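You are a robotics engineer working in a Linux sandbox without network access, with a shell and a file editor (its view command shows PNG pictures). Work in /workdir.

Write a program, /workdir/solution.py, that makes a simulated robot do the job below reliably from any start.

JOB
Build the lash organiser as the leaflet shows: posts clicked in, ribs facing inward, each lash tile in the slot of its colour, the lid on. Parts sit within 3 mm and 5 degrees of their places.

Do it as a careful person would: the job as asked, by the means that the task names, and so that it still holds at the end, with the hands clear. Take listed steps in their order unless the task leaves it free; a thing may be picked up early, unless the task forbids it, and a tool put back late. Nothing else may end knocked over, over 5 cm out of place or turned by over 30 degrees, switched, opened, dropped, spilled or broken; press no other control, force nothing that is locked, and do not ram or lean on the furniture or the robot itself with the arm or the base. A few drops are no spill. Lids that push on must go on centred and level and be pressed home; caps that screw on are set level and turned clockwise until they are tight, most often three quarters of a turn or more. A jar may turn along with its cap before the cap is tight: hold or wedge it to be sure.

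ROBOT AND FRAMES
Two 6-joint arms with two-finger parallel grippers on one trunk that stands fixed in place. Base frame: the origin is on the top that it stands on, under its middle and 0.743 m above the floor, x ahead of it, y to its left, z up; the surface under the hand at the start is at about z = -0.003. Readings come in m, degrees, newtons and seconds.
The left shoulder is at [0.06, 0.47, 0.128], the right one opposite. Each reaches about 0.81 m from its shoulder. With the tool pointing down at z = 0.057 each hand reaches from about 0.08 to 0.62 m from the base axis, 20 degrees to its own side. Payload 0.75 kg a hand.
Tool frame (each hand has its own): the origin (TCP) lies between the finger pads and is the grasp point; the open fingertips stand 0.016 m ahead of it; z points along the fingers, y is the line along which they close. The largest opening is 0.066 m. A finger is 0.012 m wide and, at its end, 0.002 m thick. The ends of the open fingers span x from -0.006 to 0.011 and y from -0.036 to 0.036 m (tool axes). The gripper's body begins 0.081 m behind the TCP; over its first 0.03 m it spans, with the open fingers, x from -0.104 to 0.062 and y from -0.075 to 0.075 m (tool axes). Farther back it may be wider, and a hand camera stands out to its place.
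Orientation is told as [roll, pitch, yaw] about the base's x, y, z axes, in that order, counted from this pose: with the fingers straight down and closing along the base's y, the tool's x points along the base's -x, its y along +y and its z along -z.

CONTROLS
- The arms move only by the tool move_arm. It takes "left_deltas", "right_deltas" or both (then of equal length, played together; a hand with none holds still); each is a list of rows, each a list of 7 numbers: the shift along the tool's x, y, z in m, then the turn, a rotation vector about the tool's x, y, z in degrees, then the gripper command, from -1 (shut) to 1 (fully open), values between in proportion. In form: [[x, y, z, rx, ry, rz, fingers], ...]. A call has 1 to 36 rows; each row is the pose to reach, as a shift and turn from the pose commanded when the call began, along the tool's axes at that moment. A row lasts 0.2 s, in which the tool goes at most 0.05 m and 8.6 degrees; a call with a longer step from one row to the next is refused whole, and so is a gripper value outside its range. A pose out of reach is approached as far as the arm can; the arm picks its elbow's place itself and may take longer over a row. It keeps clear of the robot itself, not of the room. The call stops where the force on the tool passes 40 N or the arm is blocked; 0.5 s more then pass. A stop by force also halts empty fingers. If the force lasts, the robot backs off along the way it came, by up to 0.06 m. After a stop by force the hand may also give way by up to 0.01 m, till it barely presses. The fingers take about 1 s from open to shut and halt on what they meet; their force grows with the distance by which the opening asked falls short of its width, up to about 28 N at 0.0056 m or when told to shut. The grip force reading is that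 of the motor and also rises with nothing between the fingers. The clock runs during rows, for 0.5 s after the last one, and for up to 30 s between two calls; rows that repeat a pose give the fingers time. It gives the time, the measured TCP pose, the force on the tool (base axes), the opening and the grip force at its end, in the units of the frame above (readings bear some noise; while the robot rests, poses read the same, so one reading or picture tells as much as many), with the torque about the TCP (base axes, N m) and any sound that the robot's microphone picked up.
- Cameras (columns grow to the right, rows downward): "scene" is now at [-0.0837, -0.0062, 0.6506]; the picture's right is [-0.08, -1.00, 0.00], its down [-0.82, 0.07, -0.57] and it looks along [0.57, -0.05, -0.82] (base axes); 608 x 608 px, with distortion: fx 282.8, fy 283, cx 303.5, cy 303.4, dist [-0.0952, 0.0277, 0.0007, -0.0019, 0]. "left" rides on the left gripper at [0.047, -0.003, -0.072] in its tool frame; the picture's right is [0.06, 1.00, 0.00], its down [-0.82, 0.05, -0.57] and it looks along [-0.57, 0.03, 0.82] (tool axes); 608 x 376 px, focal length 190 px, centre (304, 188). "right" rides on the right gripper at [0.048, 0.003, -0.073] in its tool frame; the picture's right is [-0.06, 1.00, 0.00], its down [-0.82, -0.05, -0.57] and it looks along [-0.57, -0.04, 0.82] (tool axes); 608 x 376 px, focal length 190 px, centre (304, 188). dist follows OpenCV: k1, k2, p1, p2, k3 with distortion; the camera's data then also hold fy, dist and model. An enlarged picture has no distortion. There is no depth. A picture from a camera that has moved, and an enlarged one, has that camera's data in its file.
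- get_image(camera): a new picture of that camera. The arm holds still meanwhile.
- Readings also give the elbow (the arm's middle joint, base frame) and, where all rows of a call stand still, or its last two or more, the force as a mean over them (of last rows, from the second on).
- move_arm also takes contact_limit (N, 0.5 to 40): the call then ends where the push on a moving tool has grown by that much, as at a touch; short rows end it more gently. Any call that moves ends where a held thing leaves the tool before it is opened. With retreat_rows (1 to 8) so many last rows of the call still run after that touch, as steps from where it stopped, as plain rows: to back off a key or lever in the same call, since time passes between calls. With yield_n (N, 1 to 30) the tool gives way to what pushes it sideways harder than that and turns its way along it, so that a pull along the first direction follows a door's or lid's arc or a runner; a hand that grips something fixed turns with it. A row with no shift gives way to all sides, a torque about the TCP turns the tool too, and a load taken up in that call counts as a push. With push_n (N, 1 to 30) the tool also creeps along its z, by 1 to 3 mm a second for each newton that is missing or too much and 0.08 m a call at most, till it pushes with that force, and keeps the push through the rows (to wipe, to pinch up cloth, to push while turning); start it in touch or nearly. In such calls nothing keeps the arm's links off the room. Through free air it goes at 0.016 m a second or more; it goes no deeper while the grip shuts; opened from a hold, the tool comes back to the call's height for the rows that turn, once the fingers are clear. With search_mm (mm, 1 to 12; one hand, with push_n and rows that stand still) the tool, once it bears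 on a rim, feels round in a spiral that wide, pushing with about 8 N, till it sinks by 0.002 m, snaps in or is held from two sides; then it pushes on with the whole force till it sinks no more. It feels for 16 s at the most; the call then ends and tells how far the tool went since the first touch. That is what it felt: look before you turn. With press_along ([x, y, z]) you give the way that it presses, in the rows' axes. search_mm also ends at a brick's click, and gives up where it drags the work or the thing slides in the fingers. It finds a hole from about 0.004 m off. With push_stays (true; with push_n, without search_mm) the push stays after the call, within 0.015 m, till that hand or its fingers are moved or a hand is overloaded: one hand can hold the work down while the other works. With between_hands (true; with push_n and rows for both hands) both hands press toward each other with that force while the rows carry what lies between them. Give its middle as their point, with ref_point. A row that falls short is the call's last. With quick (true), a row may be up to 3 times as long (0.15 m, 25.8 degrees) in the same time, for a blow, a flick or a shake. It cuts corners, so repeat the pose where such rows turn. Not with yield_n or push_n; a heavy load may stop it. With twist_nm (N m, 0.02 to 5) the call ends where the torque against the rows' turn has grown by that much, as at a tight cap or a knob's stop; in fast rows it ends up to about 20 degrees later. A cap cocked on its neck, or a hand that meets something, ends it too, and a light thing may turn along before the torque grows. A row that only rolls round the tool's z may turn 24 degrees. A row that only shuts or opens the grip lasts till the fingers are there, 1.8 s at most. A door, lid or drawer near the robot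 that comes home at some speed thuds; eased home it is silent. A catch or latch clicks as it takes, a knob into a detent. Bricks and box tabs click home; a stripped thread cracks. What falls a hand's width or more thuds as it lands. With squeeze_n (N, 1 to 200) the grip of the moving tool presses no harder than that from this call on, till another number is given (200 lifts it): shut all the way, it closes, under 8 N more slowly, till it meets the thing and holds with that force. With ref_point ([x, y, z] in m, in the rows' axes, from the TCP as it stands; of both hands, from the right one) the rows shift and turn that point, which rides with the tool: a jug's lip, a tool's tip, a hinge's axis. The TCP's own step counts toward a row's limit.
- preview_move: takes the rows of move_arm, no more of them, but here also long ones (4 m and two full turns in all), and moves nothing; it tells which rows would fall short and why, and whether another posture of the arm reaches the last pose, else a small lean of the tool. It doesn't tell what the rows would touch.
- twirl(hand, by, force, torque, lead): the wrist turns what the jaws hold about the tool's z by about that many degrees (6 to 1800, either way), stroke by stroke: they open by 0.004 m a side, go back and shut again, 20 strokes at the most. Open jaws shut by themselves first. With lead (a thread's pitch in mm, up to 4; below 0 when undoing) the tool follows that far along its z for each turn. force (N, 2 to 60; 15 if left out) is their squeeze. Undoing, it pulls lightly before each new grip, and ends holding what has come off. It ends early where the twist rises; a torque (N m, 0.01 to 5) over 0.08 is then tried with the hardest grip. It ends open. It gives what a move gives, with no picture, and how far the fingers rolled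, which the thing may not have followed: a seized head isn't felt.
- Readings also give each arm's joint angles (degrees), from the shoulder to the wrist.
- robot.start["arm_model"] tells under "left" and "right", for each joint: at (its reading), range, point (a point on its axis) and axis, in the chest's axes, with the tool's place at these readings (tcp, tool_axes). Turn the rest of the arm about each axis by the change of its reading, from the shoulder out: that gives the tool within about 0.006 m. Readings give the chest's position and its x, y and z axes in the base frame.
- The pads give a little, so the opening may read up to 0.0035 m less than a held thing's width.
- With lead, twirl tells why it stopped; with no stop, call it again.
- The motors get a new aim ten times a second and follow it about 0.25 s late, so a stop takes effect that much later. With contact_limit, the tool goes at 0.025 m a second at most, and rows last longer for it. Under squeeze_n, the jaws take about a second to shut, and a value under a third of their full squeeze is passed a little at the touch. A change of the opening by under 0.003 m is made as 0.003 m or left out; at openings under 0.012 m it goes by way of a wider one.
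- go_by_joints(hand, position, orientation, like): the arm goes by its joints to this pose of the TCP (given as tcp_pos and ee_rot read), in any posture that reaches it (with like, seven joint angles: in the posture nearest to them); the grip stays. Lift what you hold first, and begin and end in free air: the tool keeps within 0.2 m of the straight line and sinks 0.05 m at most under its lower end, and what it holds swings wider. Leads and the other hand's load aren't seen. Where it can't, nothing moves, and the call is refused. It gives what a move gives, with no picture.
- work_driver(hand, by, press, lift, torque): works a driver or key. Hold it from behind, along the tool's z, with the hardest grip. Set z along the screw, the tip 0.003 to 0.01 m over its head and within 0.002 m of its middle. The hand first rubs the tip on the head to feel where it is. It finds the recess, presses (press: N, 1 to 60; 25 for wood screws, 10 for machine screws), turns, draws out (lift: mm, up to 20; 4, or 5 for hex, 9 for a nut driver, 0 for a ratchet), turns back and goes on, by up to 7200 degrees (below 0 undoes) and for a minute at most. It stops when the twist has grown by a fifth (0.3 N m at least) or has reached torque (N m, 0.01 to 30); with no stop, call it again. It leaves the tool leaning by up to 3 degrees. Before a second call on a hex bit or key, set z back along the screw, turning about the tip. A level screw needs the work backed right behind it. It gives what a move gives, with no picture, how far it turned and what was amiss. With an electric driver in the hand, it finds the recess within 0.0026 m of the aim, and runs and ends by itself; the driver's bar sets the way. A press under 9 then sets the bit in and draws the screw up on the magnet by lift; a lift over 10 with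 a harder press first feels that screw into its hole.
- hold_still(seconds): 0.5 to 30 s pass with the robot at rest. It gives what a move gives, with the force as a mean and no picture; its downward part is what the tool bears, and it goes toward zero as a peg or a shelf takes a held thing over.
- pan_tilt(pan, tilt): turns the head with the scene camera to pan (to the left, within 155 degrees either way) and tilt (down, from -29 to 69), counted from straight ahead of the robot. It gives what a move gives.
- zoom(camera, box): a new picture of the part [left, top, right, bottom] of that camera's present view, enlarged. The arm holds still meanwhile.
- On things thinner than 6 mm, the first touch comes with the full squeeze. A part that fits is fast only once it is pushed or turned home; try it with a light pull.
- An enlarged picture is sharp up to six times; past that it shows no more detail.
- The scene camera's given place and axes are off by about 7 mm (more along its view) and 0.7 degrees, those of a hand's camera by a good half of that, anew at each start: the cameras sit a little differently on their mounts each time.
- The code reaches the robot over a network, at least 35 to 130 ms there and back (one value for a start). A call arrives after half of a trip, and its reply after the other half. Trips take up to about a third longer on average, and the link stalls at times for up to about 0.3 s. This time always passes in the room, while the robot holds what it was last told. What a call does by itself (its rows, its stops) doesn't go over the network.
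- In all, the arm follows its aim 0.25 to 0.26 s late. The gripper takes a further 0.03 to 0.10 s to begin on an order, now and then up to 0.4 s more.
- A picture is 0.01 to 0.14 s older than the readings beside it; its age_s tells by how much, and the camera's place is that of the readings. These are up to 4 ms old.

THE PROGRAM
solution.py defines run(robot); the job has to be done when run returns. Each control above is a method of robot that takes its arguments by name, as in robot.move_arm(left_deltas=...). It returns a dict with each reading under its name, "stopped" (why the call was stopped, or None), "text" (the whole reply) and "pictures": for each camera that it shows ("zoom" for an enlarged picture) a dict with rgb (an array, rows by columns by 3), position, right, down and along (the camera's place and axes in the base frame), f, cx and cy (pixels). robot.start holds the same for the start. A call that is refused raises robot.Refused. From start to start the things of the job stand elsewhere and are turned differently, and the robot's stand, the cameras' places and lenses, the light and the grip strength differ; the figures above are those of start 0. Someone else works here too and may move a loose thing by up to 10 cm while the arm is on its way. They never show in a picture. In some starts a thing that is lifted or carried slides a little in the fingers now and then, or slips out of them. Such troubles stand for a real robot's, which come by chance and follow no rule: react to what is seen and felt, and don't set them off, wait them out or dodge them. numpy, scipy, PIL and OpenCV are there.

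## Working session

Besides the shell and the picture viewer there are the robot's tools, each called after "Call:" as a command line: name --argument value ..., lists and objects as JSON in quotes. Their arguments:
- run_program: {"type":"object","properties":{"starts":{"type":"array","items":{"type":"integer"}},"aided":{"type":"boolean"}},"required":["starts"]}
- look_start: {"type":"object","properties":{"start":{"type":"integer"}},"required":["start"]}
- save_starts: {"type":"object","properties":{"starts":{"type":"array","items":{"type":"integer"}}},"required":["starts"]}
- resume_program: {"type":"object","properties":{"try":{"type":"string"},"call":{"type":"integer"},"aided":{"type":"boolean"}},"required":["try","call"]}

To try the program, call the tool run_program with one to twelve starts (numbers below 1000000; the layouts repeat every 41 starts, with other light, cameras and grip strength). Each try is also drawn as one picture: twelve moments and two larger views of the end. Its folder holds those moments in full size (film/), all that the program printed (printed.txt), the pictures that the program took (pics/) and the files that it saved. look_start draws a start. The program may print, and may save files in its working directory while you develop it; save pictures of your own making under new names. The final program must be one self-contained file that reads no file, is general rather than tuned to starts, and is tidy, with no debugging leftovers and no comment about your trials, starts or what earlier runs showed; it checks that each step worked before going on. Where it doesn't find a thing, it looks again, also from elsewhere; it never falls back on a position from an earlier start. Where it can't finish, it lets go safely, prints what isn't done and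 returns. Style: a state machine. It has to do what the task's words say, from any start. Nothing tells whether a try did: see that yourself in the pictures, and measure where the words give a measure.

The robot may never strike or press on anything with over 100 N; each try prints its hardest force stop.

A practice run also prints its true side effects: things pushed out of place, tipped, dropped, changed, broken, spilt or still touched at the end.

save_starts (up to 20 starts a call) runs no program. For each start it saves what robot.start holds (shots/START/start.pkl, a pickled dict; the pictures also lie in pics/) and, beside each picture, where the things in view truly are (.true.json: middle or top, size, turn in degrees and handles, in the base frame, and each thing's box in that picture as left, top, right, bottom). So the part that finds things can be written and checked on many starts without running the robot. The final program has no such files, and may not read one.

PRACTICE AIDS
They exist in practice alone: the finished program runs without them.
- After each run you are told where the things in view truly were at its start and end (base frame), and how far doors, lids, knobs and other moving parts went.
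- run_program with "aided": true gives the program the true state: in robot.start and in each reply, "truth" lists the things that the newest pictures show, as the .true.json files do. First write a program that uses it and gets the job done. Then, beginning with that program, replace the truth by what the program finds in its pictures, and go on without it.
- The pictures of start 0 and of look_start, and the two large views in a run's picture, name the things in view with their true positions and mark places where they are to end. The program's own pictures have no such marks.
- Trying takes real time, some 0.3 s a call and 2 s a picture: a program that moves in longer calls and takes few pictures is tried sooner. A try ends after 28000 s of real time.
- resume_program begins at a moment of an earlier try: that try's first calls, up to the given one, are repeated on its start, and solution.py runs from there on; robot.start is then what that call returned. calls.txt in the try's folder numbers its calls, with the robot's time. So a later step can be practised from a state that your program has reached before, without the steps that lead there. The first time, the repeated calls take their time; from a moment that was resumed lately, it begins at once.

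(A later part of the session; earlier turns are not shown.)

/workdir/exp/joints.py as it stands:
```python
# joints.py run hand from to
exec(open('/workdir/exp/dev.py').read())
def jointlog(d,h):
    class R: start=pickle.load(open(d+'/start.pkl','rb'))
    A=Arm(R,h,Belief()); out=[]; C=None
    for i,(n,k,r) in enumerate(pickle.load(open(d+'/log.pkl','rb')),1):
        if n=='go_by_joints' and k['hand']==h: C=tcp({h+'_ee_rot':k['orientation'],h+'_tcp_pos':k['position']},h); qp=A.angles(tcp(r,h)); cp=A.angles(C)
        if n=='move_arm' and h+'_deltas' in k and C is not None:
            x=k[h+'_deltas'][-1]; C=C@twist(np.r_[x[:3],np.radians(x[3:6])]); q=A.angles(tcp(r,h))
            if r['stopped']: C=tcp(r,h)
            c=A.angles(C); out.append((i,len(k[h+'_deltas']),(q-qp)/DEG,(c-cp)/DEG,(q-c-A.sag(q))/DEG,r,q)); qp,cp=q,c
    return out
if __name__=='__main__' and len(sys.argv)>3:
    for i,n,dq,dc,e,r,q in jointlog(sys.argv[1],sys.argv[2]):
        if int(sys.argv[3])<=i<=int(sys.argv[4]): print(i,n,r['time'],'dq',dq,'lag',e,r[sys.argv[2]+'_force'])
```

Call:
run_program --starts '[41,42,43,45,46,48,50,51,56,57]' --aided true

```text
start 41: the program ran to its end; ended at 960 s after 558 calls; force stops 0; side effects: none; picture: runs/016_start41/film.png
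truly, at the start (base frame, m): organiser foot middle [0.358, -0.02, 0.009], turned -12.0 degrees; ribbed side panel middle [0.366, -0.345, 0.023], turned -87.0 degrees; end panel middle [0.283, -0.408, 0.023], turned -87.0 degrees; ribbed side panel middle [0.322, -0.347, 0.023], turned -87.0 degrees; end panel middle [0.277, -0.292, 0.023], turned -87.0 degrees; white lash tile middle [0.399, 0.238, 0.034], turned 3.0 degrees; yellow lash tile middle [0.404, 0.166, 0.034], turned 3.0 degrees; orange lash tile middle [0.395, 0.31, 0.034], turned 3.0 degrees; red lash tile middle [0.405, 0.142, 0.034], turned 3.0 degrees; pink lash tile middle [0.398, 0.262, 0.034], turned 3.0 degrees; purple lash tile middle [0.394, 0.334, 0.034], turned 3.0 degrees; blue lash tile middle [0.402, 0.19, 0.034], turned 3.0 degrees; teal lash tile middle [0.397, 0.286, 0.034], turned 3.0 degrees; green lash tile middle [0.401, 0.214, 0.034], turned 3.0 degrees; organiser lid middle [0.456, -0.339, 0.02], turned -87.0 degrees; corner post middle [0.127, 0.304, 0.005], turned 44.0 degrees
truly, at the end (base frame, m): organiser foot middle [0.323, -0.016, 0.009], turned 5.0 degrees; ribbed side panel middle [0.319, 0.037, 0.033], turned -175.0 degrees; end panel middle [0.221, -0.021, 0.033], turned 95.0 degrees; ribbed side panel middle [0.327, -0.059, 0.033], turned 5.0 degrees; end panel middle [0.424, -0.002, 0.033], turned 95.0 degrees; white lash tile middle [0.243, -0.017, 0.044], turned 95.0 degrees; yellow lash tile middle [0.286, -0.015, 0.033], turned 95.0 degrees; orange lash tile middle [0.395, 0.31, 0.034], turned 3.0 degrees; red lash tile middle [0.405, 0.142, 0.034], turned 3.0 degrees; pink lash tile middle [0.398, 0.262, 0.034], turned 3.0 degrees; purple lash tile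 middle [0.394, 0.334, 0.034], turned 3.0 degrees; blue lash tile middle [0.402, 0.19, 0.034], turned 3.0 degrees; teal lash tile middle [0.397, 0.286, 0.034], turned 3.0 degrees; green lash tile middle [0.401, 0.214, 0.034], turned 3.0 degrees; organiser lid middle [0.456, -0.339, 0.02], turned -87.0 degrees; corner post middle [0.226, -0.07, 0.046], turned -175.0 degrees
carry: the post has slipped out
pick: the post is not where it was
carry: the post has slipped out
carry: the left arm was stopped on its way
choose: there is no way to take the yellow tile
choose: there is no way to take the yellow tile
choose: there is no way to take the yellow tile
choose: there is no way to take the yellow tile
choose: there is no way to take the yellow tile
choose: there is no way to take the yellow tile
choose: there is no way to take the yellow tile
Not put in: yellow tile, orange tile, red tile, pink tile, purple tile, blue tile, teal tile, green tile, lid
seated 9 calls 558 real 1432

start 42: the program ran to its end; ended at 1278 s after 768 calls; force stops 0; side effects: none; picture: runs/016_start42/film.png
truly, at the start (base frame, m): organiser foot middle [0.305, -0.01, 0.012], turned 117.0 degrees; ribbed side panel middle [0.334, -0.322, 0.026], turned -87.0 degrees; end panel middle [0.25, -0.384, 0.026], turned -87.0 degrees; ribbed side panel middle [0.29, -0.324, 0.026], turned -87.0 degrees; end panel middle [0.245, -0.268, 0.026], turned -87.0 degrees; white lash tile middle [0.395, 0.28, 0.037], turned 1.0 degrees; yellow lash tile middle [0.396, 0.208, 0.037], turned 1.0 degrees; orange lash tile middle [0.394, 0.352, 0.037], turned 1.0 degrees; red lash tile middle [0.397, 0.184, 0.037], turned 1.0 degrees; pink lash tile middle [0.395, 0.304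, 0.037], turned 1.0 degrees; purple lash tile middle [0.394, 0.376, 0.037], turned 1.0 degrees; blue lash tile middle [0.396, 0.232, 0.037], turned 1.0 degrees; teal lash tile middle [0.395, 0.328, 0.037], turned 1.0 degrees; green lash tile middle [0.396, 0.256, 0.037], turned 1.0 degrees; organiser lid middle [0.423, -0.318, 0.023], turned -87.0 degrees; corner post middle [0.196, 0.233, 0.008], turned -97.0 degrees
truly, at the end (base frame, m): organiser foot middle [0.229, -0.04, 0.012], turned 169.0 degrees; ribbed side panel middle [0.218, -0.092, 0.036], turned -11.0 degrees; end panel middle [0.327, -0.066, 0.036], turned 79.0 degrees; ribbed side panel middle [0.237, 0.002, 0.036], turned 169.0 degrees; end panel middle [0.127, -0.025, 0.036], turned -102.0 degrees; white lash tile middle [0.298, 0.086, 0.002], turned -45.0 degrees; yellow lash tile middle [0.396, 0.208, 0.037], turned 1.0 degrees; orange lash tile middle [0.394, 0.352, 0.037], turned 1.0 degrees; red lash tile middle [0.397, 0.184, 0.037], turned 1.0 degrees; pink lash tile middle [0.395, 0.304, 0.037], turned 1.0 degrees; purple lash tile middle [0.394, 0.376, 0.037], turned 1.0 degrees; blue lash tile middle [0.396, 0.232, 0.037], turned 1.0 degrees; teal lash tile middle [0.395, 0.328, 0.037], turned 1.0 degrees; green lash tile middle [0.396, 0.256, 0.037], turned 1.0 degrees; organiser lid middle [0.423, -0.318, 0.023], turned -87.0 degrees; corner post middle [0.118, -0.074, 0.05], turned -101.0 degrees
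pick: the post is not where it was
carry: the side panel has slipped out
carry: the right arm was stopped on its way
carry: the left arm was stopped on its way
choose: no white tile is in sight
choose: no white tile is in sight
pick: the white tile is not where it was
pick: the white tile is not where it was
pick: the white tile is not where it was
choose: there is no way to take the white tile
choose: there is no way to take the white tile
Not put in: white tile, yellow tile, orange tile, red tile, pink tile, purple tile, blue tile, teal tile, green tile, lid
seated 8 calls 768 real 1890

start 43: the program ran to its end; ended at 1493 s after 908 calls; force stops 0; side effects: none; picture: runs/016_start43/film.png
truly, at the start (base frame, m): organiser foot middle [0.307, 0.017, 0.008], turned -98.0 degrees; ribbed side panel middle [0.339, -0.308, 0.022], turned -88.0 degrees; end panel middle [0.255, -0.369, 0.022], turned -88.0 degrees; ribbed side panel middle [0.295, -0.31, 0.022], turned -88.0 degrees; end panel middle [0.251, -0.253, 0.022], turned -88.0 degrees; white lash tile middle [0.377, 0.314, 0.033], turned 3.0 degrees; yellow lash tile middle [0.38, 0.242, 0.033], turned 3.0 degrees; orange lash tile middle [0.374, 0.386, 0.033], turned 3.0 degrees; red lash tile middle [0.381, 0.218, 0.033], turned 3.0 degrees; pink lash tile middle [0.376, 0.338, 0.033], turned 3.0 degrees; purple lash tile middle [0.373, 0.41, 0.033], turned 3.0 degrees; blue lash tile middle [0.379, 0.266, 0.033], turned 3.0 degrees; teal lash tile middle [0.375, 0.362, 0.033], turned 3.0 degrees; green lash tile middle [0.378, 0.29, 0.033], turned 3.0 degrees; organiser lid middle [0.429, -0.305, 0.019], turned -88.0 degrees; corner post middle [0.216, 0.368, 0.01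], turned -20.0 degrees
truly, at the end (base frame, m): organiser foot middle [0.228, -0.042, 0.008], turned -138.0 degrees; ribbed side panel middle [0.198, -0.01, 0.032], turned -138.0 degrees; end panel middle [0.156, -0.114, 0.032], turned -48.0 degrees; ribbed side panel middle [0.263, -0.082, 0.032], turned 42.0 degrees; end panel middle [0.306, 0.022, 0.032], turned 133.0 degrees; white lash tile middle [0.289, 0.009, 0.043], turned -48.0 degrees; yellow lash tile middle [0.274, -0.005, 0.043], turned 132.0 degrees; orange lash tile middle [0.259, -0.018, 0.043], turned -48.0 degrees; red lash tile middle [0.245, -0.032, 0.043], turned 132.0 degrees; pink lash tile middle [0.23, -0.045, 0.043], turned -48.0 degrees; purple lash tile middle [0.215, -0.059, 0.043], turned -48.0 degrees; blue lash tile middle [0.201, -0.072, 0.043], turned -48.0 degrees; teal lash tile middle [0.186, -0.086, 0.043], turned -48.0 degrees; green lash tile middle [0.171, -0.099, 0.043], turned -48.0 degrees; organiser lid middle [0.231, -0.047, 0.088], turned 42.0 degrees; corner post middle [0.122, -0.078, 0.046], turned 133.0 degrees
carry: the post has slipped out
carry: the end panel has slipped out
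carry: the left arm was stopped on its way
The organiser is built.
seated 18 calls 908 real 2370

start 45: the program ran to its end; ended at 1655 s after 971 calls; force stops 0; side effects: none; picture: runs/016_start45/film.png
truly, at the start (base frame, m): organiser foot middle [0.374, -0.02, 0.004], turned 95.0 degrees; ribbed side panel middle [0.333, -0.35, 0.018], turned -88.0 degrees; end panel middle [0.248, -0.411, 0.018], turned -88.0 degrees; ribbed side panel middle [0.289, -0.351, 0.018], turned -88.0 degrees; end panel middle [0.245, -0.295, 0.018], turned -88.0 degrees; white lash tile middle [0.383, 0.272, 0.029], turned 2.0 degrees; yellow lash tile middle [0.385, 0.2, 0.029], turned 2.0 degrees; orange lash tile middle [0.38, 0.344, 0.029], turned 2.0 degrees; red lash tile middle [0.386, 0.176, 0.029], turned 2.0 degrees; pink lash tile middle [0.382, 0.296, 0.029], turned 2.0 degrees; purple lash tile middle [0.379, 0.368, 0.029], turned 2.0 degrees; blue lash tile middle [0.384, 0.224, 0.029], turned 2.0 degrees; teal lash tile middle [0.381, 0.32, 0.029], turned 2.0 degrees; green lash tile middle [0.383, 0.248, 0.029], turned 2.0 degrees; organiser lid middle [0.423, -0.348, 0.015], turned -88.0 degrees; corner post middle [0.223, 0.223, 0.006], turned -28.0 degrees
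truly, at the end (base frame, m): organiser foot middle [0.247, -0.061, 0.004], turned 35.0 degrees; ribbed side panel middle [0.216, -0.017, 0.028], turned -145.0 degrees; end panel middle [0.161, -0.115, 0.028], turned -55.0 degrees; ribbed side panel middle [0.271, -0.096, 0.028], turned 35.0 degrees; end panel middle [0.327, 0.003, 0.028], turned 125.0 degrees; white lash tile middle [0.178, -0.102, 0.039], turned -55.0 degrees; yellow lash tile middle [0.195, -0.091, 0.039], turned 125.0 degrees; orange lash tile middle [0.211, -0.079, 0.039], turned -55.0 degrees; red lash tile middle [0.227, -0.067, 0.039], turned 125.0 degrees; pink lash tile middle [0.243, -0.055, 0.039], turned -55.0 degrees; purple lash tile middle [0.26, -0.044, 0.039], turned -55.0 degrees; blue lash tile middle [0.276, -0.033, 0.039], turned 125.0 degrees; teal lash tile middle [0.292, -0.021, 0.039], turned 125.0 degrees; green lash tile middle [0.309, -0.009, 0.039], turned -55.0 degrees; organiser lid middle [0.243, -0.056, 0.084], turned 35.0 degrees; corner post middle [0.132, -0.075, 0.042], turned 36.0 degrees
pick: the post is not where it was
carry: the left arm was stopped on its way
carry: the right arm was stopped on its way
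carry: the purple tile has slipped out
carry: the left arm was stopped on its way
The organiser is built.
seated 18 calls 971 real 2556

start 46: the program ran to its end; ended at 1210 s after 719 calls; force stops 0; side effects: none; picture: runs/016_start46/film.png
truly, at the start (base frame, m): organiser foot middle [0.316, -0.078, 0.006], turned 17.0 degrees; ribbed side panel middle [0.308, -0.367, 0.02], turned -95.0 degrees; end panel middle [0.217, -0.417, 0.02], turned -95.0 degrees; ribbed side panel middle [0.265, -0.363, 0.02], turned -95.0 degrees; end panel middle [0.228, -0.301, 0.02], turned -95.0 degrees; white lash tile middle [0.394, 0.227, 0.031], turned -2.0 degrees; yellow lash tile middle [0.392, 0.155, 0.031], turned -2.0 degrees; orange lash tile middle [0.396, 0.299, 0.031], turned -2.0 degrees; red lash tile middle [0.392, 0.131, 0.031], turned -2.0 degrees; pink lash tile middle [0.395, 0.251, 0.031], turned -2.0 degrees; purple lash tile middle [0.397, 0.323, 0.031], turned -2.0 degrees; blue lash tile middle [0.393, 0.179, 0.031], turned -2.0 degrees; teal lash tile middle [0.396, 0.275, 0.031], turned -2.0 degrees; green lash tile middle [0.394, 0.203, 0.031], turned -2.0 degrees; organiser lid middle [0.398, -0.376, 0.017], turned -95.0 degrees; corner post middle [0.088, 0.125, 0.002], turned -74.0 degrees
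truly, at the end (base frame, m): organiser foot middle [0.316, -0.078, 0.006], turned 17.0 degrees; ribbed side panel middle [0.299, -0.027, 0.03], turned -163.0 degrees; end panel middle [0.216, -0.103, 0.03], turned -73.0 degrees; ribbed side panel middle [0.328, -0.118, 0.03], turned 17.0 degrees; end panel middle [0.412, -0.043, 0.03], turned 107.0 degrees; white lash tile middle [0.237, -0.096, 0.041], turned -73.0 degrees; yellow lash tile middle [0.257, -0.09, 0.041], turned -73.0 degrees; orange lash tile middle [0.276, -0.085, 0.041], turned -73.0 degrees; red lash tile middle [0.294, -0.078, 0.041], turned -73.0 degrees; pink lash tile middle [0.422, 0.32, 0.038], turned 0.0 degrees; purple lash tile middle [0.423, 0.383, 0.031], turned 0.0 degrees; blue lash tile middle [0.423, 0.239, 0.031], turned 0.0 degrees; teal lash tile middle [0.423, 0.335, 0.031], turned 0.0 degrees; green lash tile middle [0.423, 0.263, 0.031], turned 0.0 degrees; organiser lid middle [0.398, -0.376, 0.017], turned -95.0 degrees; corner post middle [0.231, -0.151, 0.043], turned -73.0 degrees
carry: the post has slipped out
pick: the post is not where it was
hand_over: the left arm was stopped on its way
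carry: the left arm was stopped on its way
carry: the left arm was stopped on its way
choose: there is no way to take the pink tile
choose: there is no way to take the pink tile
choose: there is no way to take the pink tile
choose: there is no way to take the pink tile
choose: there is no way to take the pink tile
choose: there is no way to take the pink tile
choose: there is no way to take the pink tile
Not put in: pink tile, purple tile, blue tile, teal tile, green tile, lid
seated 12 calls 719 real 1859

start 48: the program ran to its end; ended at 1255 s after 652 calls; force stops 0; side effects: none; picture: runs/016_start48/film.png
truly, at the start (base frame, m): organiser foot middle [0.278, -0.049, 0.01], turned 73.0 degrees; ribbed side panel middle [0.294, -0.328, 0.024], turned -96.0 degrees; end panel middle [0.203, -0.378, 0.024], turned -96.0 degrees; ribbed side panel middle [0.251, -0.324, 0.024], turned -96.0 degrees; end panel middle [0.214, -0.262, 0.024], turned -96.0 degrees; white lash tile middle [0.418, 0.242, 0.035], turned -6.0 degrees; yellow lash tile middle [0.411, 0.171, 0.035], turned -6.0 degrees; orange lash tile middle [0.425, 0.314, 0.035], turned -6.0 degrees; red lash tile middle [0.408, 0.147, 0.035], turned -6.0 degrees; pink lash tile middle [0.42, 0.266, 0.035], turned -6.0 degrees; purple lash tile middle [0.427, 0.338, 0.035], turned -6.0 degrees; blue lash tile middle [0.413, 0.194, 0.035], turned -6.0 degrees; teal lash tile middle [0.422, 0.29, 0.035], turned -6.0 degrees; green lash tile middle [0.415, 0.218, 0.035], turned -6.0 degrees; organiser lid middle [0.384, -0.337, 0.021], turned -96.0 degrees; corner post middle [0.108, 0.273, 0.006], turned 155.0 degrees
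truly, at the end (base frame, m): organiser foot middle [0.279, -0.043, 0.01], turned 28.0 degrees; ribbed side panel middle [0.254, 0.003, 0.034], turned -152.0 degrees; end panel middle [0.367, 0.009, 0.034], turned 118.0 degrees; ribbed side panel middle [0.299, -0.081, 0.034], turned 28.0 degrees; end panel middle [0.159, -0.134, -0.001], turned 115.0 degrees; white lash tile middle [0.418, 0.242, 0.035], turned -6.0 degrees; yellow lash tile middle [0.411, 0.171, 0.035], turned -6.0 degrees; orange lash tile middle [0.425, 0.314, 0.035], turned -6.0 degrees; red lash tile middle [0.408, 0.147, 0.035], turned -6.0 degrees; pink lash tile middle [0.42, 0.266, 0.035], turned -6.0 degrees; purple lash tile middle [0.427, 0.338, 0.035], turned -6.0 degrees; blue lash tile middle [0.413, 0.194, 0.035], turned -6.0 degrees; teal lash tile middle [0.422, 0.29, 0.035], turned -6.0 degrees; green lash tile middle [0.415, 0.218, 0.035], turned -6.0 degrees; organiser lid middle [0.384, -0.337, 0.021], turned -96.0 degrees; corner post middle [0.164, -0.042, 0.048], turned 28.0 degrees
pick: the post is not where it was
carry: the right arm was stopped on its way
hand_over: no grip on the side panel suits its seat
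hand_over: no grip on the side panel suits its seat
carry: the right arm was stopped on its way
choose: there is no way to take the end panel
choose: there is no way to take the end panel
choose: there is no way to take the end panel
choose: there is no way to take the end panel
choose: there is no way to take the end panel
choose: there is no way to take the end panel
choose: there is no way to take the end panel
Not put in: end panel, white tile, yellow tile, orange tile, red tile, pink tile, purple tile, blue tile, teal tile, green tile, lid
seated 7 calls 652 real 1922

start 50: the program ran to its end; ended at 1401 s after 895 calls; force stops 0; side effects: none; picture: runs/016_start50/film.png
truly, at the start (base frame, m): organiser foot middle [0.329, -0.031, 0.006], turned 26.0 degrees; ribbed side panel middle [0.336, -0.342, 0.02], turned -92.0 degrees; end panel middle [0.248, -0.397, 0.02], turned -92.0 degrees; ribbed side panel middle [0.292, -0.34, 0.02], turned -92.0 degrees; end panel middle [0.252, -0.281, 0.02], turned -92.0 degrees; white lash tile middle [0.426, 0.235, 0.031], turned -2.0 degrees; yellow lash tile middle [0.423, 0.163, 0.031], turned -2.0 degrees; orange lash tile middle [0.429, 0.307, 0.031], turned -2.0 degrees; red lash tile middle [0.422, 0.139, 0.031], turned -2.0 degrees; pink lash tile middle [0.427, 0.259, 0.031], turned -2.0 degrees; purple lash tile middle [0.43, 0.331, 0.031], turned -2.0 degrees; blue lash tile middle [0.424, 0.187, 0.031], turned -2.0 degrees; teal lash tile middle [0.428, 0.283, 0.031], turned -2.0 degrees; green lash tile middle [0.425, 0.211, 0.031], turned -2.0 degrees; organiser lid middle [0.426, -0.346, 0.017], turned -92.0 degrees; corner post middle [0.19, 0.206, 0.002], turned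 -178.0 degrees
truly, at the end (base frame, m): organiser foot middle [0.305, -0.046, 0.006], turned 18.0 degrees; ribbed side panel middle [0.288, 0.004, 0.03], turned -162.0 degrees; end panel middle [0.206, -0.073, 0.03], turned 108.0 degrees; ribbed side panel middle [0.317, -0.088, 0.03], turned 18.0 degrees; end panel middle [0.4, -0.011, 0.03], turned 108.0 degrees; white lash tile middle [0.227, -0.066, 0.041], turned -72.0 degrees; yellow lash tile middle [0.246, -0.059, 0.041], turned -72.0 degrees; orange lash tile middle [0.265, -0.055, 0.041], turned -72.0 degrees; red lash tile middle [0.284, -0.047, 0.041], turned -72.0 degrees; pink lash tile middle [0.303, -0.041, 0.041], turned -72.0 degrees; purple lash tile middle [0.322, -0.035, 0.041], turned -72.0 degrees; blue lash tile middle [0.341, -0.03, 0.041], turned 108.0 degrees; teal lash tile middle [0.359, -0.023, 0.041], turned -72.0 degrees; green lash tile middle [0.378, -0.017, 0.041], turned -72.0 degrees; organiser lid middle [0.303, -0.042, 0.086], turned 18.0 degrees; corner post middle [0.416, -0.058, 0.043], turned 107.0 degrees
carry: the post has slipped out
carry: the left arm was stopped on its way
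carry: the left arm was stopped on its way
The organiser is built.
seated 18 calls 895 real 2242

start 51: the program ran to its end; ended at 1105 s after 544 calls; force stops 0; side effects: none; picture: runs/016_start51/film.png
truly, at the start (base frame, m): organiser foot middle [0.273, -0.047, 0.007], turned -3.0 degrees; ribbed side panel middle [0.328, -0.292, 0.021], turned -90.0 degrees; end panel middle [0.242, -0.35, 0.021], turned -90.0 degrees; ribbed side panel middle [0.284, -0.292, 0.021], turned -90.0 degrees; end panel middle [0.242, -0.234, 0.021], turned -90.0 degrees; white lash tile middle [0.378, 0.297, 0.032], turned 1.0 degrees; yellow lash tile middle [0.379, 0.225, 0.032], turned 1.0 degrees; orange lash tile middle [0.376, 0.369, 0.032], turned 1.0 degrees; red lash tile middle [0.38, 0.201, 0.032], turned 1.0 degrees; pink lash tile middle [0.377, 0.321, 0.032], turned 1.0 degrees; purple lash tile middle [0.375, 0.393, 0.032], turned 1.0 degrees; blue lash tile middle [0.379, 0.249, 0.032], turned 1.0 degrees; teal lash tile middle [0.377, 0.345, 0.032], turned 1.0 degrees; green lash tile middle [0.378, 0.273, 0.032], turned 1.0 degrees; organiser lid middle [0.418, -0.293, 0.018], turned -90.0 degrees; corner post middle [0.211, 0.274, 0.009], turned 36.0 degrees
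truly, at the end (base frame, m): organiser foot middle [0.273, -0.047, 0.007], turned -3.0 degrees; ribbed side panel middle [0.328, -0.292, 0.021], turned -90.0 degrees; end panel middle [0.242, -0.35, 0.021], turned -90.0 degrees; ribbed side panel middle [0.284, -0.292, 0.021], turned -90.0 degrees; end panel middle [0.242, -0.234, 0.021], turned -90.0 degrees; white lash tile middle [0.378, 0.297, 0.032], turned 1.0 degrees; yellow lash tile middle [0.379, 0.225, 0.032], turned 1.0 degrees; orange lash tile middle [0.376, 0.369, 0.032], turned 1.0 degrees; red lash tile middle [0.38, 0.201, 0.032], turned 1.0 degrees; pink lash tile middle [0.377, 0.321, 0.032], turned 1.0 degrees; purple lash tile middle [0.375, 0.393, 0.032], turned 1.0 degrees; blue lash tile middle [0.379, 0.249, 0.032], turned 1.0 degrees; teal lash tile middle [0.377, 0.345, 0.032], turned 1.0 degrees; green lash tile middle [0.378, 0.273, 0.032], turned 1.0 degrees; organiser lid middle [0.418, -0.293, 0.018], turned -90.0 degrees; corner post middle [0.211, 0.274, 0.009], turned 28.0 degrees
pick: the left hand does not settle
pick: the left hand does not settle
pick: the left hand does not settle
pick: the left hand does not settle
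pick: the left hand does not settle
pick: the left hand does not settle
pick: the left hand does not settle
pick: the left hand does not settle
finish: it found no way there; nothing moved
finish: it found no way there; nothing moved
finish: it found no way there; nothing moved
Not put in: post, post, side panel, side panel, end panel, end panel, white tile, yellow tile, orange tile, red tile, pink tile, purple tile, blue tile, teal tile, green tile, lid
seated 2 calls 541 real 1282

start 56: the program ran to its end; ended at 1443 s after 898 calls; force stops 0; side effects: none; picture: runs/016_start56/film.png
truly, at the start (base frame, m): organiser foot middle [0.295, -0.04, 0.005], turned 156.0 degrees; ribbed side panel middle [0.33, -0.325, 0.019], turned -86.0 degrees; end panel middle [0.248, -0.389, 0.019], turned -86.0 degrees; ribbed side panel middle [0.286, -0.329, 0.019], turned -86.0 degrees; end panel middle [0.24, -0.274, 0.019], turned -86.0 degrees; white lash tile middle [0.351, 0.248, 0.03], turned 5.0 degrees; yellow lash tile middle [0.357, 0.176, 0.03], turned 5.0 degrees; orange lash tile middle [0.345, 0.319, 0.03], turned 5.0 degrees; red lash tile middle [0.358, 0.152, 0.03], turned 5.0 degrees; pink lash tile middle [0.349, 0.271, 0.03], turned 5.0 degrees; purple lash tile middle [0.343, 0.343, 0.03], turned 5.0 degrees; blue lash tile middle [0.355, 0.2, 0.03], turned 5.0 degrees; teal lash tile middle [0.347, 0.295, 0.03], turned 5.0 degrees; green lash tile middle [0.353, 0.224, 0.03], turned 5.0 degrees; organiser lid middle [0.419, -0.319, 0.016], turned -86.0 degrees; corner post middle [0.189, 0.191, 0.007], turned 30.0 degrees
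truly, at the end (base frame, m): organiser foot middle [0.257, -0.025, 0.005], turned 172.0 degrees; ribbed side panel middle [0.262, 0.018, 0.029], turned 172.0 degrees; end panel middle [0.155, -0.017, 0.029], turned 82.0 degrees; ribbed side panel middle [0.25, -0.078, 0.029], turned -8.0 degrees; end panel middle [0.357, -0.044, 0.029], turned 82.0 degrees; white lash tile middle [0.336, -0.04, 0.04], turned 82.0 degrees; yellow lash tile middle [0.316, -0.039, 0.04], turned -98.0 degrees; orange lash tile middle [0.296, -0.035, 0.04], turned -98.0 degrees; red lash tile middle [0.276, -0.032, 0.04], turned 82.0 degrees; pink lash tile middle [0.257, -0.029, 0.04], turned 82.0 degrees; purple lash tile middle [0.237, -0.026, 0.04], turned -98.0 degrees; blue lash tile middle [0.217, -0.026, 0.04], turned 82.0 degrees; teal lash tile middle [0.197, -0.024, 0.04], turned 82.0 degrees; green lash tile middle [0.177, -0.02, 0.04], turned 82.0 degrees; organiser lid middle [0.256, -0.031, 0.085], turned -8.0 degrees; corner post middle [0.364, 0.006, 0.042], turned 172.0 degrees
carry: the post has slipped out
carry: the left arm was stopped on its way
carry: the left arm was stopped on its way
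The organiser is built.
seated 18 calls 898 real 2355

start 57: the program ran to its end; ended at 2310 s after 1401 calls; force stops 0; side effects: organiser tile teal is still touched; picture: runs/016_start57/film.png
truly, at the start (base frame, m): organiser foot middle [0.274, 0.001, 0.005], turned -104.0 degrees; ribbed side panel middle [0.31, -0.291, 0.019], turned -89.0 degrees; end panel middle [0.224, -0.35, 0.019], turned -89.0 degrees; ribbed side panel middle [0.266, -0.292, 0.019], turned -89.0 degrees; end panel middle [0.223, -0.234, 0.019], turned -89.0 degrees; white lash tile middle [0.372, 0.289, 0.03], turned 1.0 degrees; yellow lash tile middle [0.372, 0.217, 0.03], turned 1.0 degrees; orange lash tile middle [0.371, 0.361, 0.03], turned 1.0 degrees; red lash tile middle [0.373, 0.193, 0.03], turned 1.0 degrees; pink lash tile middle [0.371, 0.313, 0.03], turned 1.0 degrees; purple lash tile middle [0.371, 0.385, 0.03], turned 1.0 degrees; blue lash tile middle [0.372, 0.241, 0.03], turned 1.0 degrees; teal lash tile middle [0.371, 0.337, 0.03], turned 1.0 degrees; green lash tile middle [0.372, 0.265, 0.03], turned 1.0 degrees; organiser lid middle [0.4, -0.291, 0.016], turned -89.0 degrees; corner post middle [0.07, 0.247, 0.001], turned 118.0 degrees
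truly, at the end (base frame, m): organiser foot middle [0.242, 0.002, 0.005], turned -88.0 degrees; ribbed side panel middle [0.199, 0.0, 0.029], turned -88.0 degrees; ribbed side panel middle [0.295, 0.003, 0.029], turned 92.0 degrees; end panel middle [0.251, -0.1, 0.029], turned 2.0 degrees; white lash tile middle [0.246, 0.082, 0.04], turned -178.0 degrees; yellow lash tile middle [0.244, 0.062, 0.04], turned -179.0 degrees; orange lash tile middle [0.245, 0.042, 0.04], turned 2.0 degrees; red lash tile middle [0.245, 0.022, 0.04], turned 2.0 degrees; pink lash tile middle [0.246, 0.002, 0.04], turned 2.0 degrees; purple lash tile middle [0.247, -0.018, 0.04], turned 2.0 degrees; blue lash tile middle [0.248, -0.038, 0.04], turned -178.0 degrees; teal lash tile middle [0.246, -0.058, 0.076], turned 1.0 degrees; green lash tile middle [0.372, 0.265, 0.03], turned 1.0 degrees; organiser lid middle [0.401, -0.291, 0.016], turned -89.0 degrees; corner post middle [0.294, 0.106, 0.043], turned 1.0 degrees; corner post middle [0.195, 0.103, 0.043], turned -178.0 degrees
hand_over: no grip on the end panel suits its seat
hand_over: no grip on the end panel suits its seat
hand_over: no grip on the end panel suits its seat
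pick: the fingers did not get hold
pick: the fingers did not get hold
hand_over: the left arm was stopped on its way
carry: the pink tile has slipped out
seated 15 calls 1401 real 3566
```

```bash
cd /workdir && ./sm 016 | sed -E "s/\('there is no way to take the [a-z ]+'\)/NOWAY/g; s/\('no grip on the [a-z ]+'\)/NOGRIP/g; s/\('the ([a-z ]+) is not where it was'\)/MOVED \1/g; s/\[[0-9]+\]- /-/g" | cut -c1-520; N=$(grep 'does not settle' runs/016_start51/dev.txt | head -1 | sed -E 's/\[([0-9]+)\].*/\1/'); ./lg 016_start51 $((N-40)) $N; python3 exp/joints.py runs/016_start51 left $((N-33)) $((N-24)) | cut -c1-200
```

```text
016_start41: [32]D [94](left hand): the held thing left the tool [94]('the post has slipped out') [114]found [151]MOVED post [167]found [180](left hand): the held thing left the tool [180]('the post has slipped out') [200]found [212]H [267]H [515]DROP yellow tile [532]found [532]NOWAY [538]NOWAY [542]NOWAY [546]NOWAY [550]NOWAY [554]NOWAY [558]NOWAY [558]finish 
016_start42: [32]D [97]MOVED post [113]found [158]H [206]H [259]DROP side panel [262]('the side panel has slipped out') [278]found [324]H [385]DROP end panel [403]found [453]H [509]DROP white tile ---------[590]('no white tile is in sight') ---------[668]('no white tile is in sight') --[698]found [702]MOVED white tile -[724]found [728]MOVED white tile [743]found [747]MOVED white tile [762]found [762]NOWAY [768]NOWAY [768]finish 
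016_start43: [32]D [141]DROP post [144]('the post has slipped out') [161]found [173]H [233]H [366]DROP end panel [369]('the end panel has slipped out') [386]found [562]DROP orange tile [579]found [905]finish 
016_start45: [32]D [59]MOVED post [75]found [88](left hand): the held thing left the tool [88]DROP post [109]found [153]H [237]H [323]DROP side panel [340]found [350]H [368]H [701](left hand): the held thing left the tool [701]('the purple tile has slipped out') [721]found [820]DROP teal tile [837]found [968]finish 
016_start46: [43]H [99](left hand): the held thing left the tool [99]('the post has slipped out') [119]found [131]H [175]MOVED post [190]found [202]H [205]DROP post [222]found [233]H [286]H [606]DROP red tile [623]found [676]DROP pink tile [693]found [693]NOWAY [699]NOWAY [703]NOWAY [707]NOWAY [711]NOWAY [715]NOWAY [719]NOWAY [719]finish 
016_start48: [32]D [50]D [63](left hand): the held thing left the tool [86]H [139]H [184]MOVED post [200]found [236]FLIP [319]DROP side panel [336]found [348]H [366]H [385]H [403]H [403]NOGRIP [410]H [429]H [447]H [466]H [466]NOGRIP [466]set_down [484]found [495]H [514]H [609]DROP end panel [626]found [626]NOWAY [632]NOWAY [636]NOWAY [640]NOWAY [644]NOWAY [648]NOWAY [652]NOWAY [652]finish 
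016_start50: [32]D [92]H [183]DROP post [186]('the post has slipped out') [202]found [214]H [507]DROP orange tile [525]found [535]H [704]DROP blue tile [725]found [892]finish 
016_start51: [75]H [152]('the left hand does not settle') [170]found [207]('the left hand does not settle') [225]found [262]('the left hand does not settle') [280]found [317]('the left hand does not settle') [335]found [372]('the left hand does not settle') [390]found [427]('the left hand does not settle') [445]found [482]('the left hand does not settle') [500]found [537]('the left hand does not settle') [538]finish [539]REFUSED go_by_joints it found no way there; nothing moved [539]SETBACK Refused('it found no way
016_start56: [32]D [129]H [185]DROP post [188]('the post has slipped out') [205]found [442]DROP yellow tile [459]found [474]H [729]DROP teal tile [746]found [762]H [895]finish 
016_start57: [32]D [65]D [96]D [127]D [160]D [191]D [224]D [258]D [291]D [324]D [400]H [483]H [614]H [633]H [652]H [671]H [671]NOGRIP [679]H [699]H [718]H [737]H [737]NOGRIP [743]D [775]H [794]H [813]H [832]H [832]NOGRIP [832]set_down [851]found [860]('the fingers did not get hold') [876]found [886]('the fingers did not get hold') [902]found [914]H [973]H [975]DROP end panel [991]found [1006]H [1213]DROP pink tile [1216]('the pink tile has slipped out') [1232]found [1342]B 
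[112] inspect 
[115] fit ok sup 0.8 sur 2.0 n 1513 foot:0.9/404 *post:0.9/396
[115] settled post [-0.0 -0.0 0.2 0.2 -0.0 -0. ]
[115] choose done 2 foot [270.1 -35.4 9.3] -3.2 t=429 cpu=14
[115] pick post at [141.7 355.8 2.7 ] axis [-0.9 -0.3 0.0] left pads [0. 0. 42.] tilt -44 open 30 q [-118. 5. 150. 30. 66. 17.]
[119] fit ok sup 0.7 sur 2.0 n 562 *post:0.8/40
[152] SETBACK Setback('the left hand does not settle')
[152] recover 
121 5 248.1 dq [ 0.03 -0.24  0.01 -0.02 -0.03 -0.06] lag [-0.04 -0.21  0.01 -0.1   0.18  0.06] [-0.9, 0.1, -6.4]
122 5 249.2 dq [ 0.19  0.37  0.07  0.28 -0.59 -0.04] lag [-0.8  -4.51 -1.5  -0.8   4.43  2.72] [0.4, 0.8, 1.7]
123 9 251.2 dq [-0.1  -0.13 -0.06  0.34 -1.8  -1.39] lag [-0.93 -6.41 -2.18 -1.7   7.75  4.66] [-2.0, -0.6, 3.4]
124 7 253.2 dq [-0.38 -0.01 -0.11 -0.12  0.07 -0.39] lag [-1.31 -6.42 -2.29 -1.82  7.82  4.27] [-1.8, -2.2, 4.0]
125 7 255.3 dq [ 0.    0.06 -0.09  0.15  0.15  0.27] lag [-1.31 -6.36 -2.37 -1.67  7.98  4.54] [-2.0, -1.2, 4.6]
126 7 257.3 dq [ 0.19 -0.45  0.18  0.01 -0.24  0.24] lag [-1.12 -6.81 -2.19 -1.67  7.73  4.78] [-2.6, -1.2, 3.6]
127 7 259.4 dq [ 0.02  0.66 -0.19 -0.1   0.12 -0.25] lag [-1.11 -6.16 -2.38 -1.77  7.86  4.54] [-2.0, -0.9, 4.6]
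128 7 261.5 dq [-0.16 -0.27  0.09 -0.06 -0.04 -0.16] lag [-1.27 -6.42 -2.29 -1.83  7.82  4.38] [-1.8, -0.7, 4.1]
```

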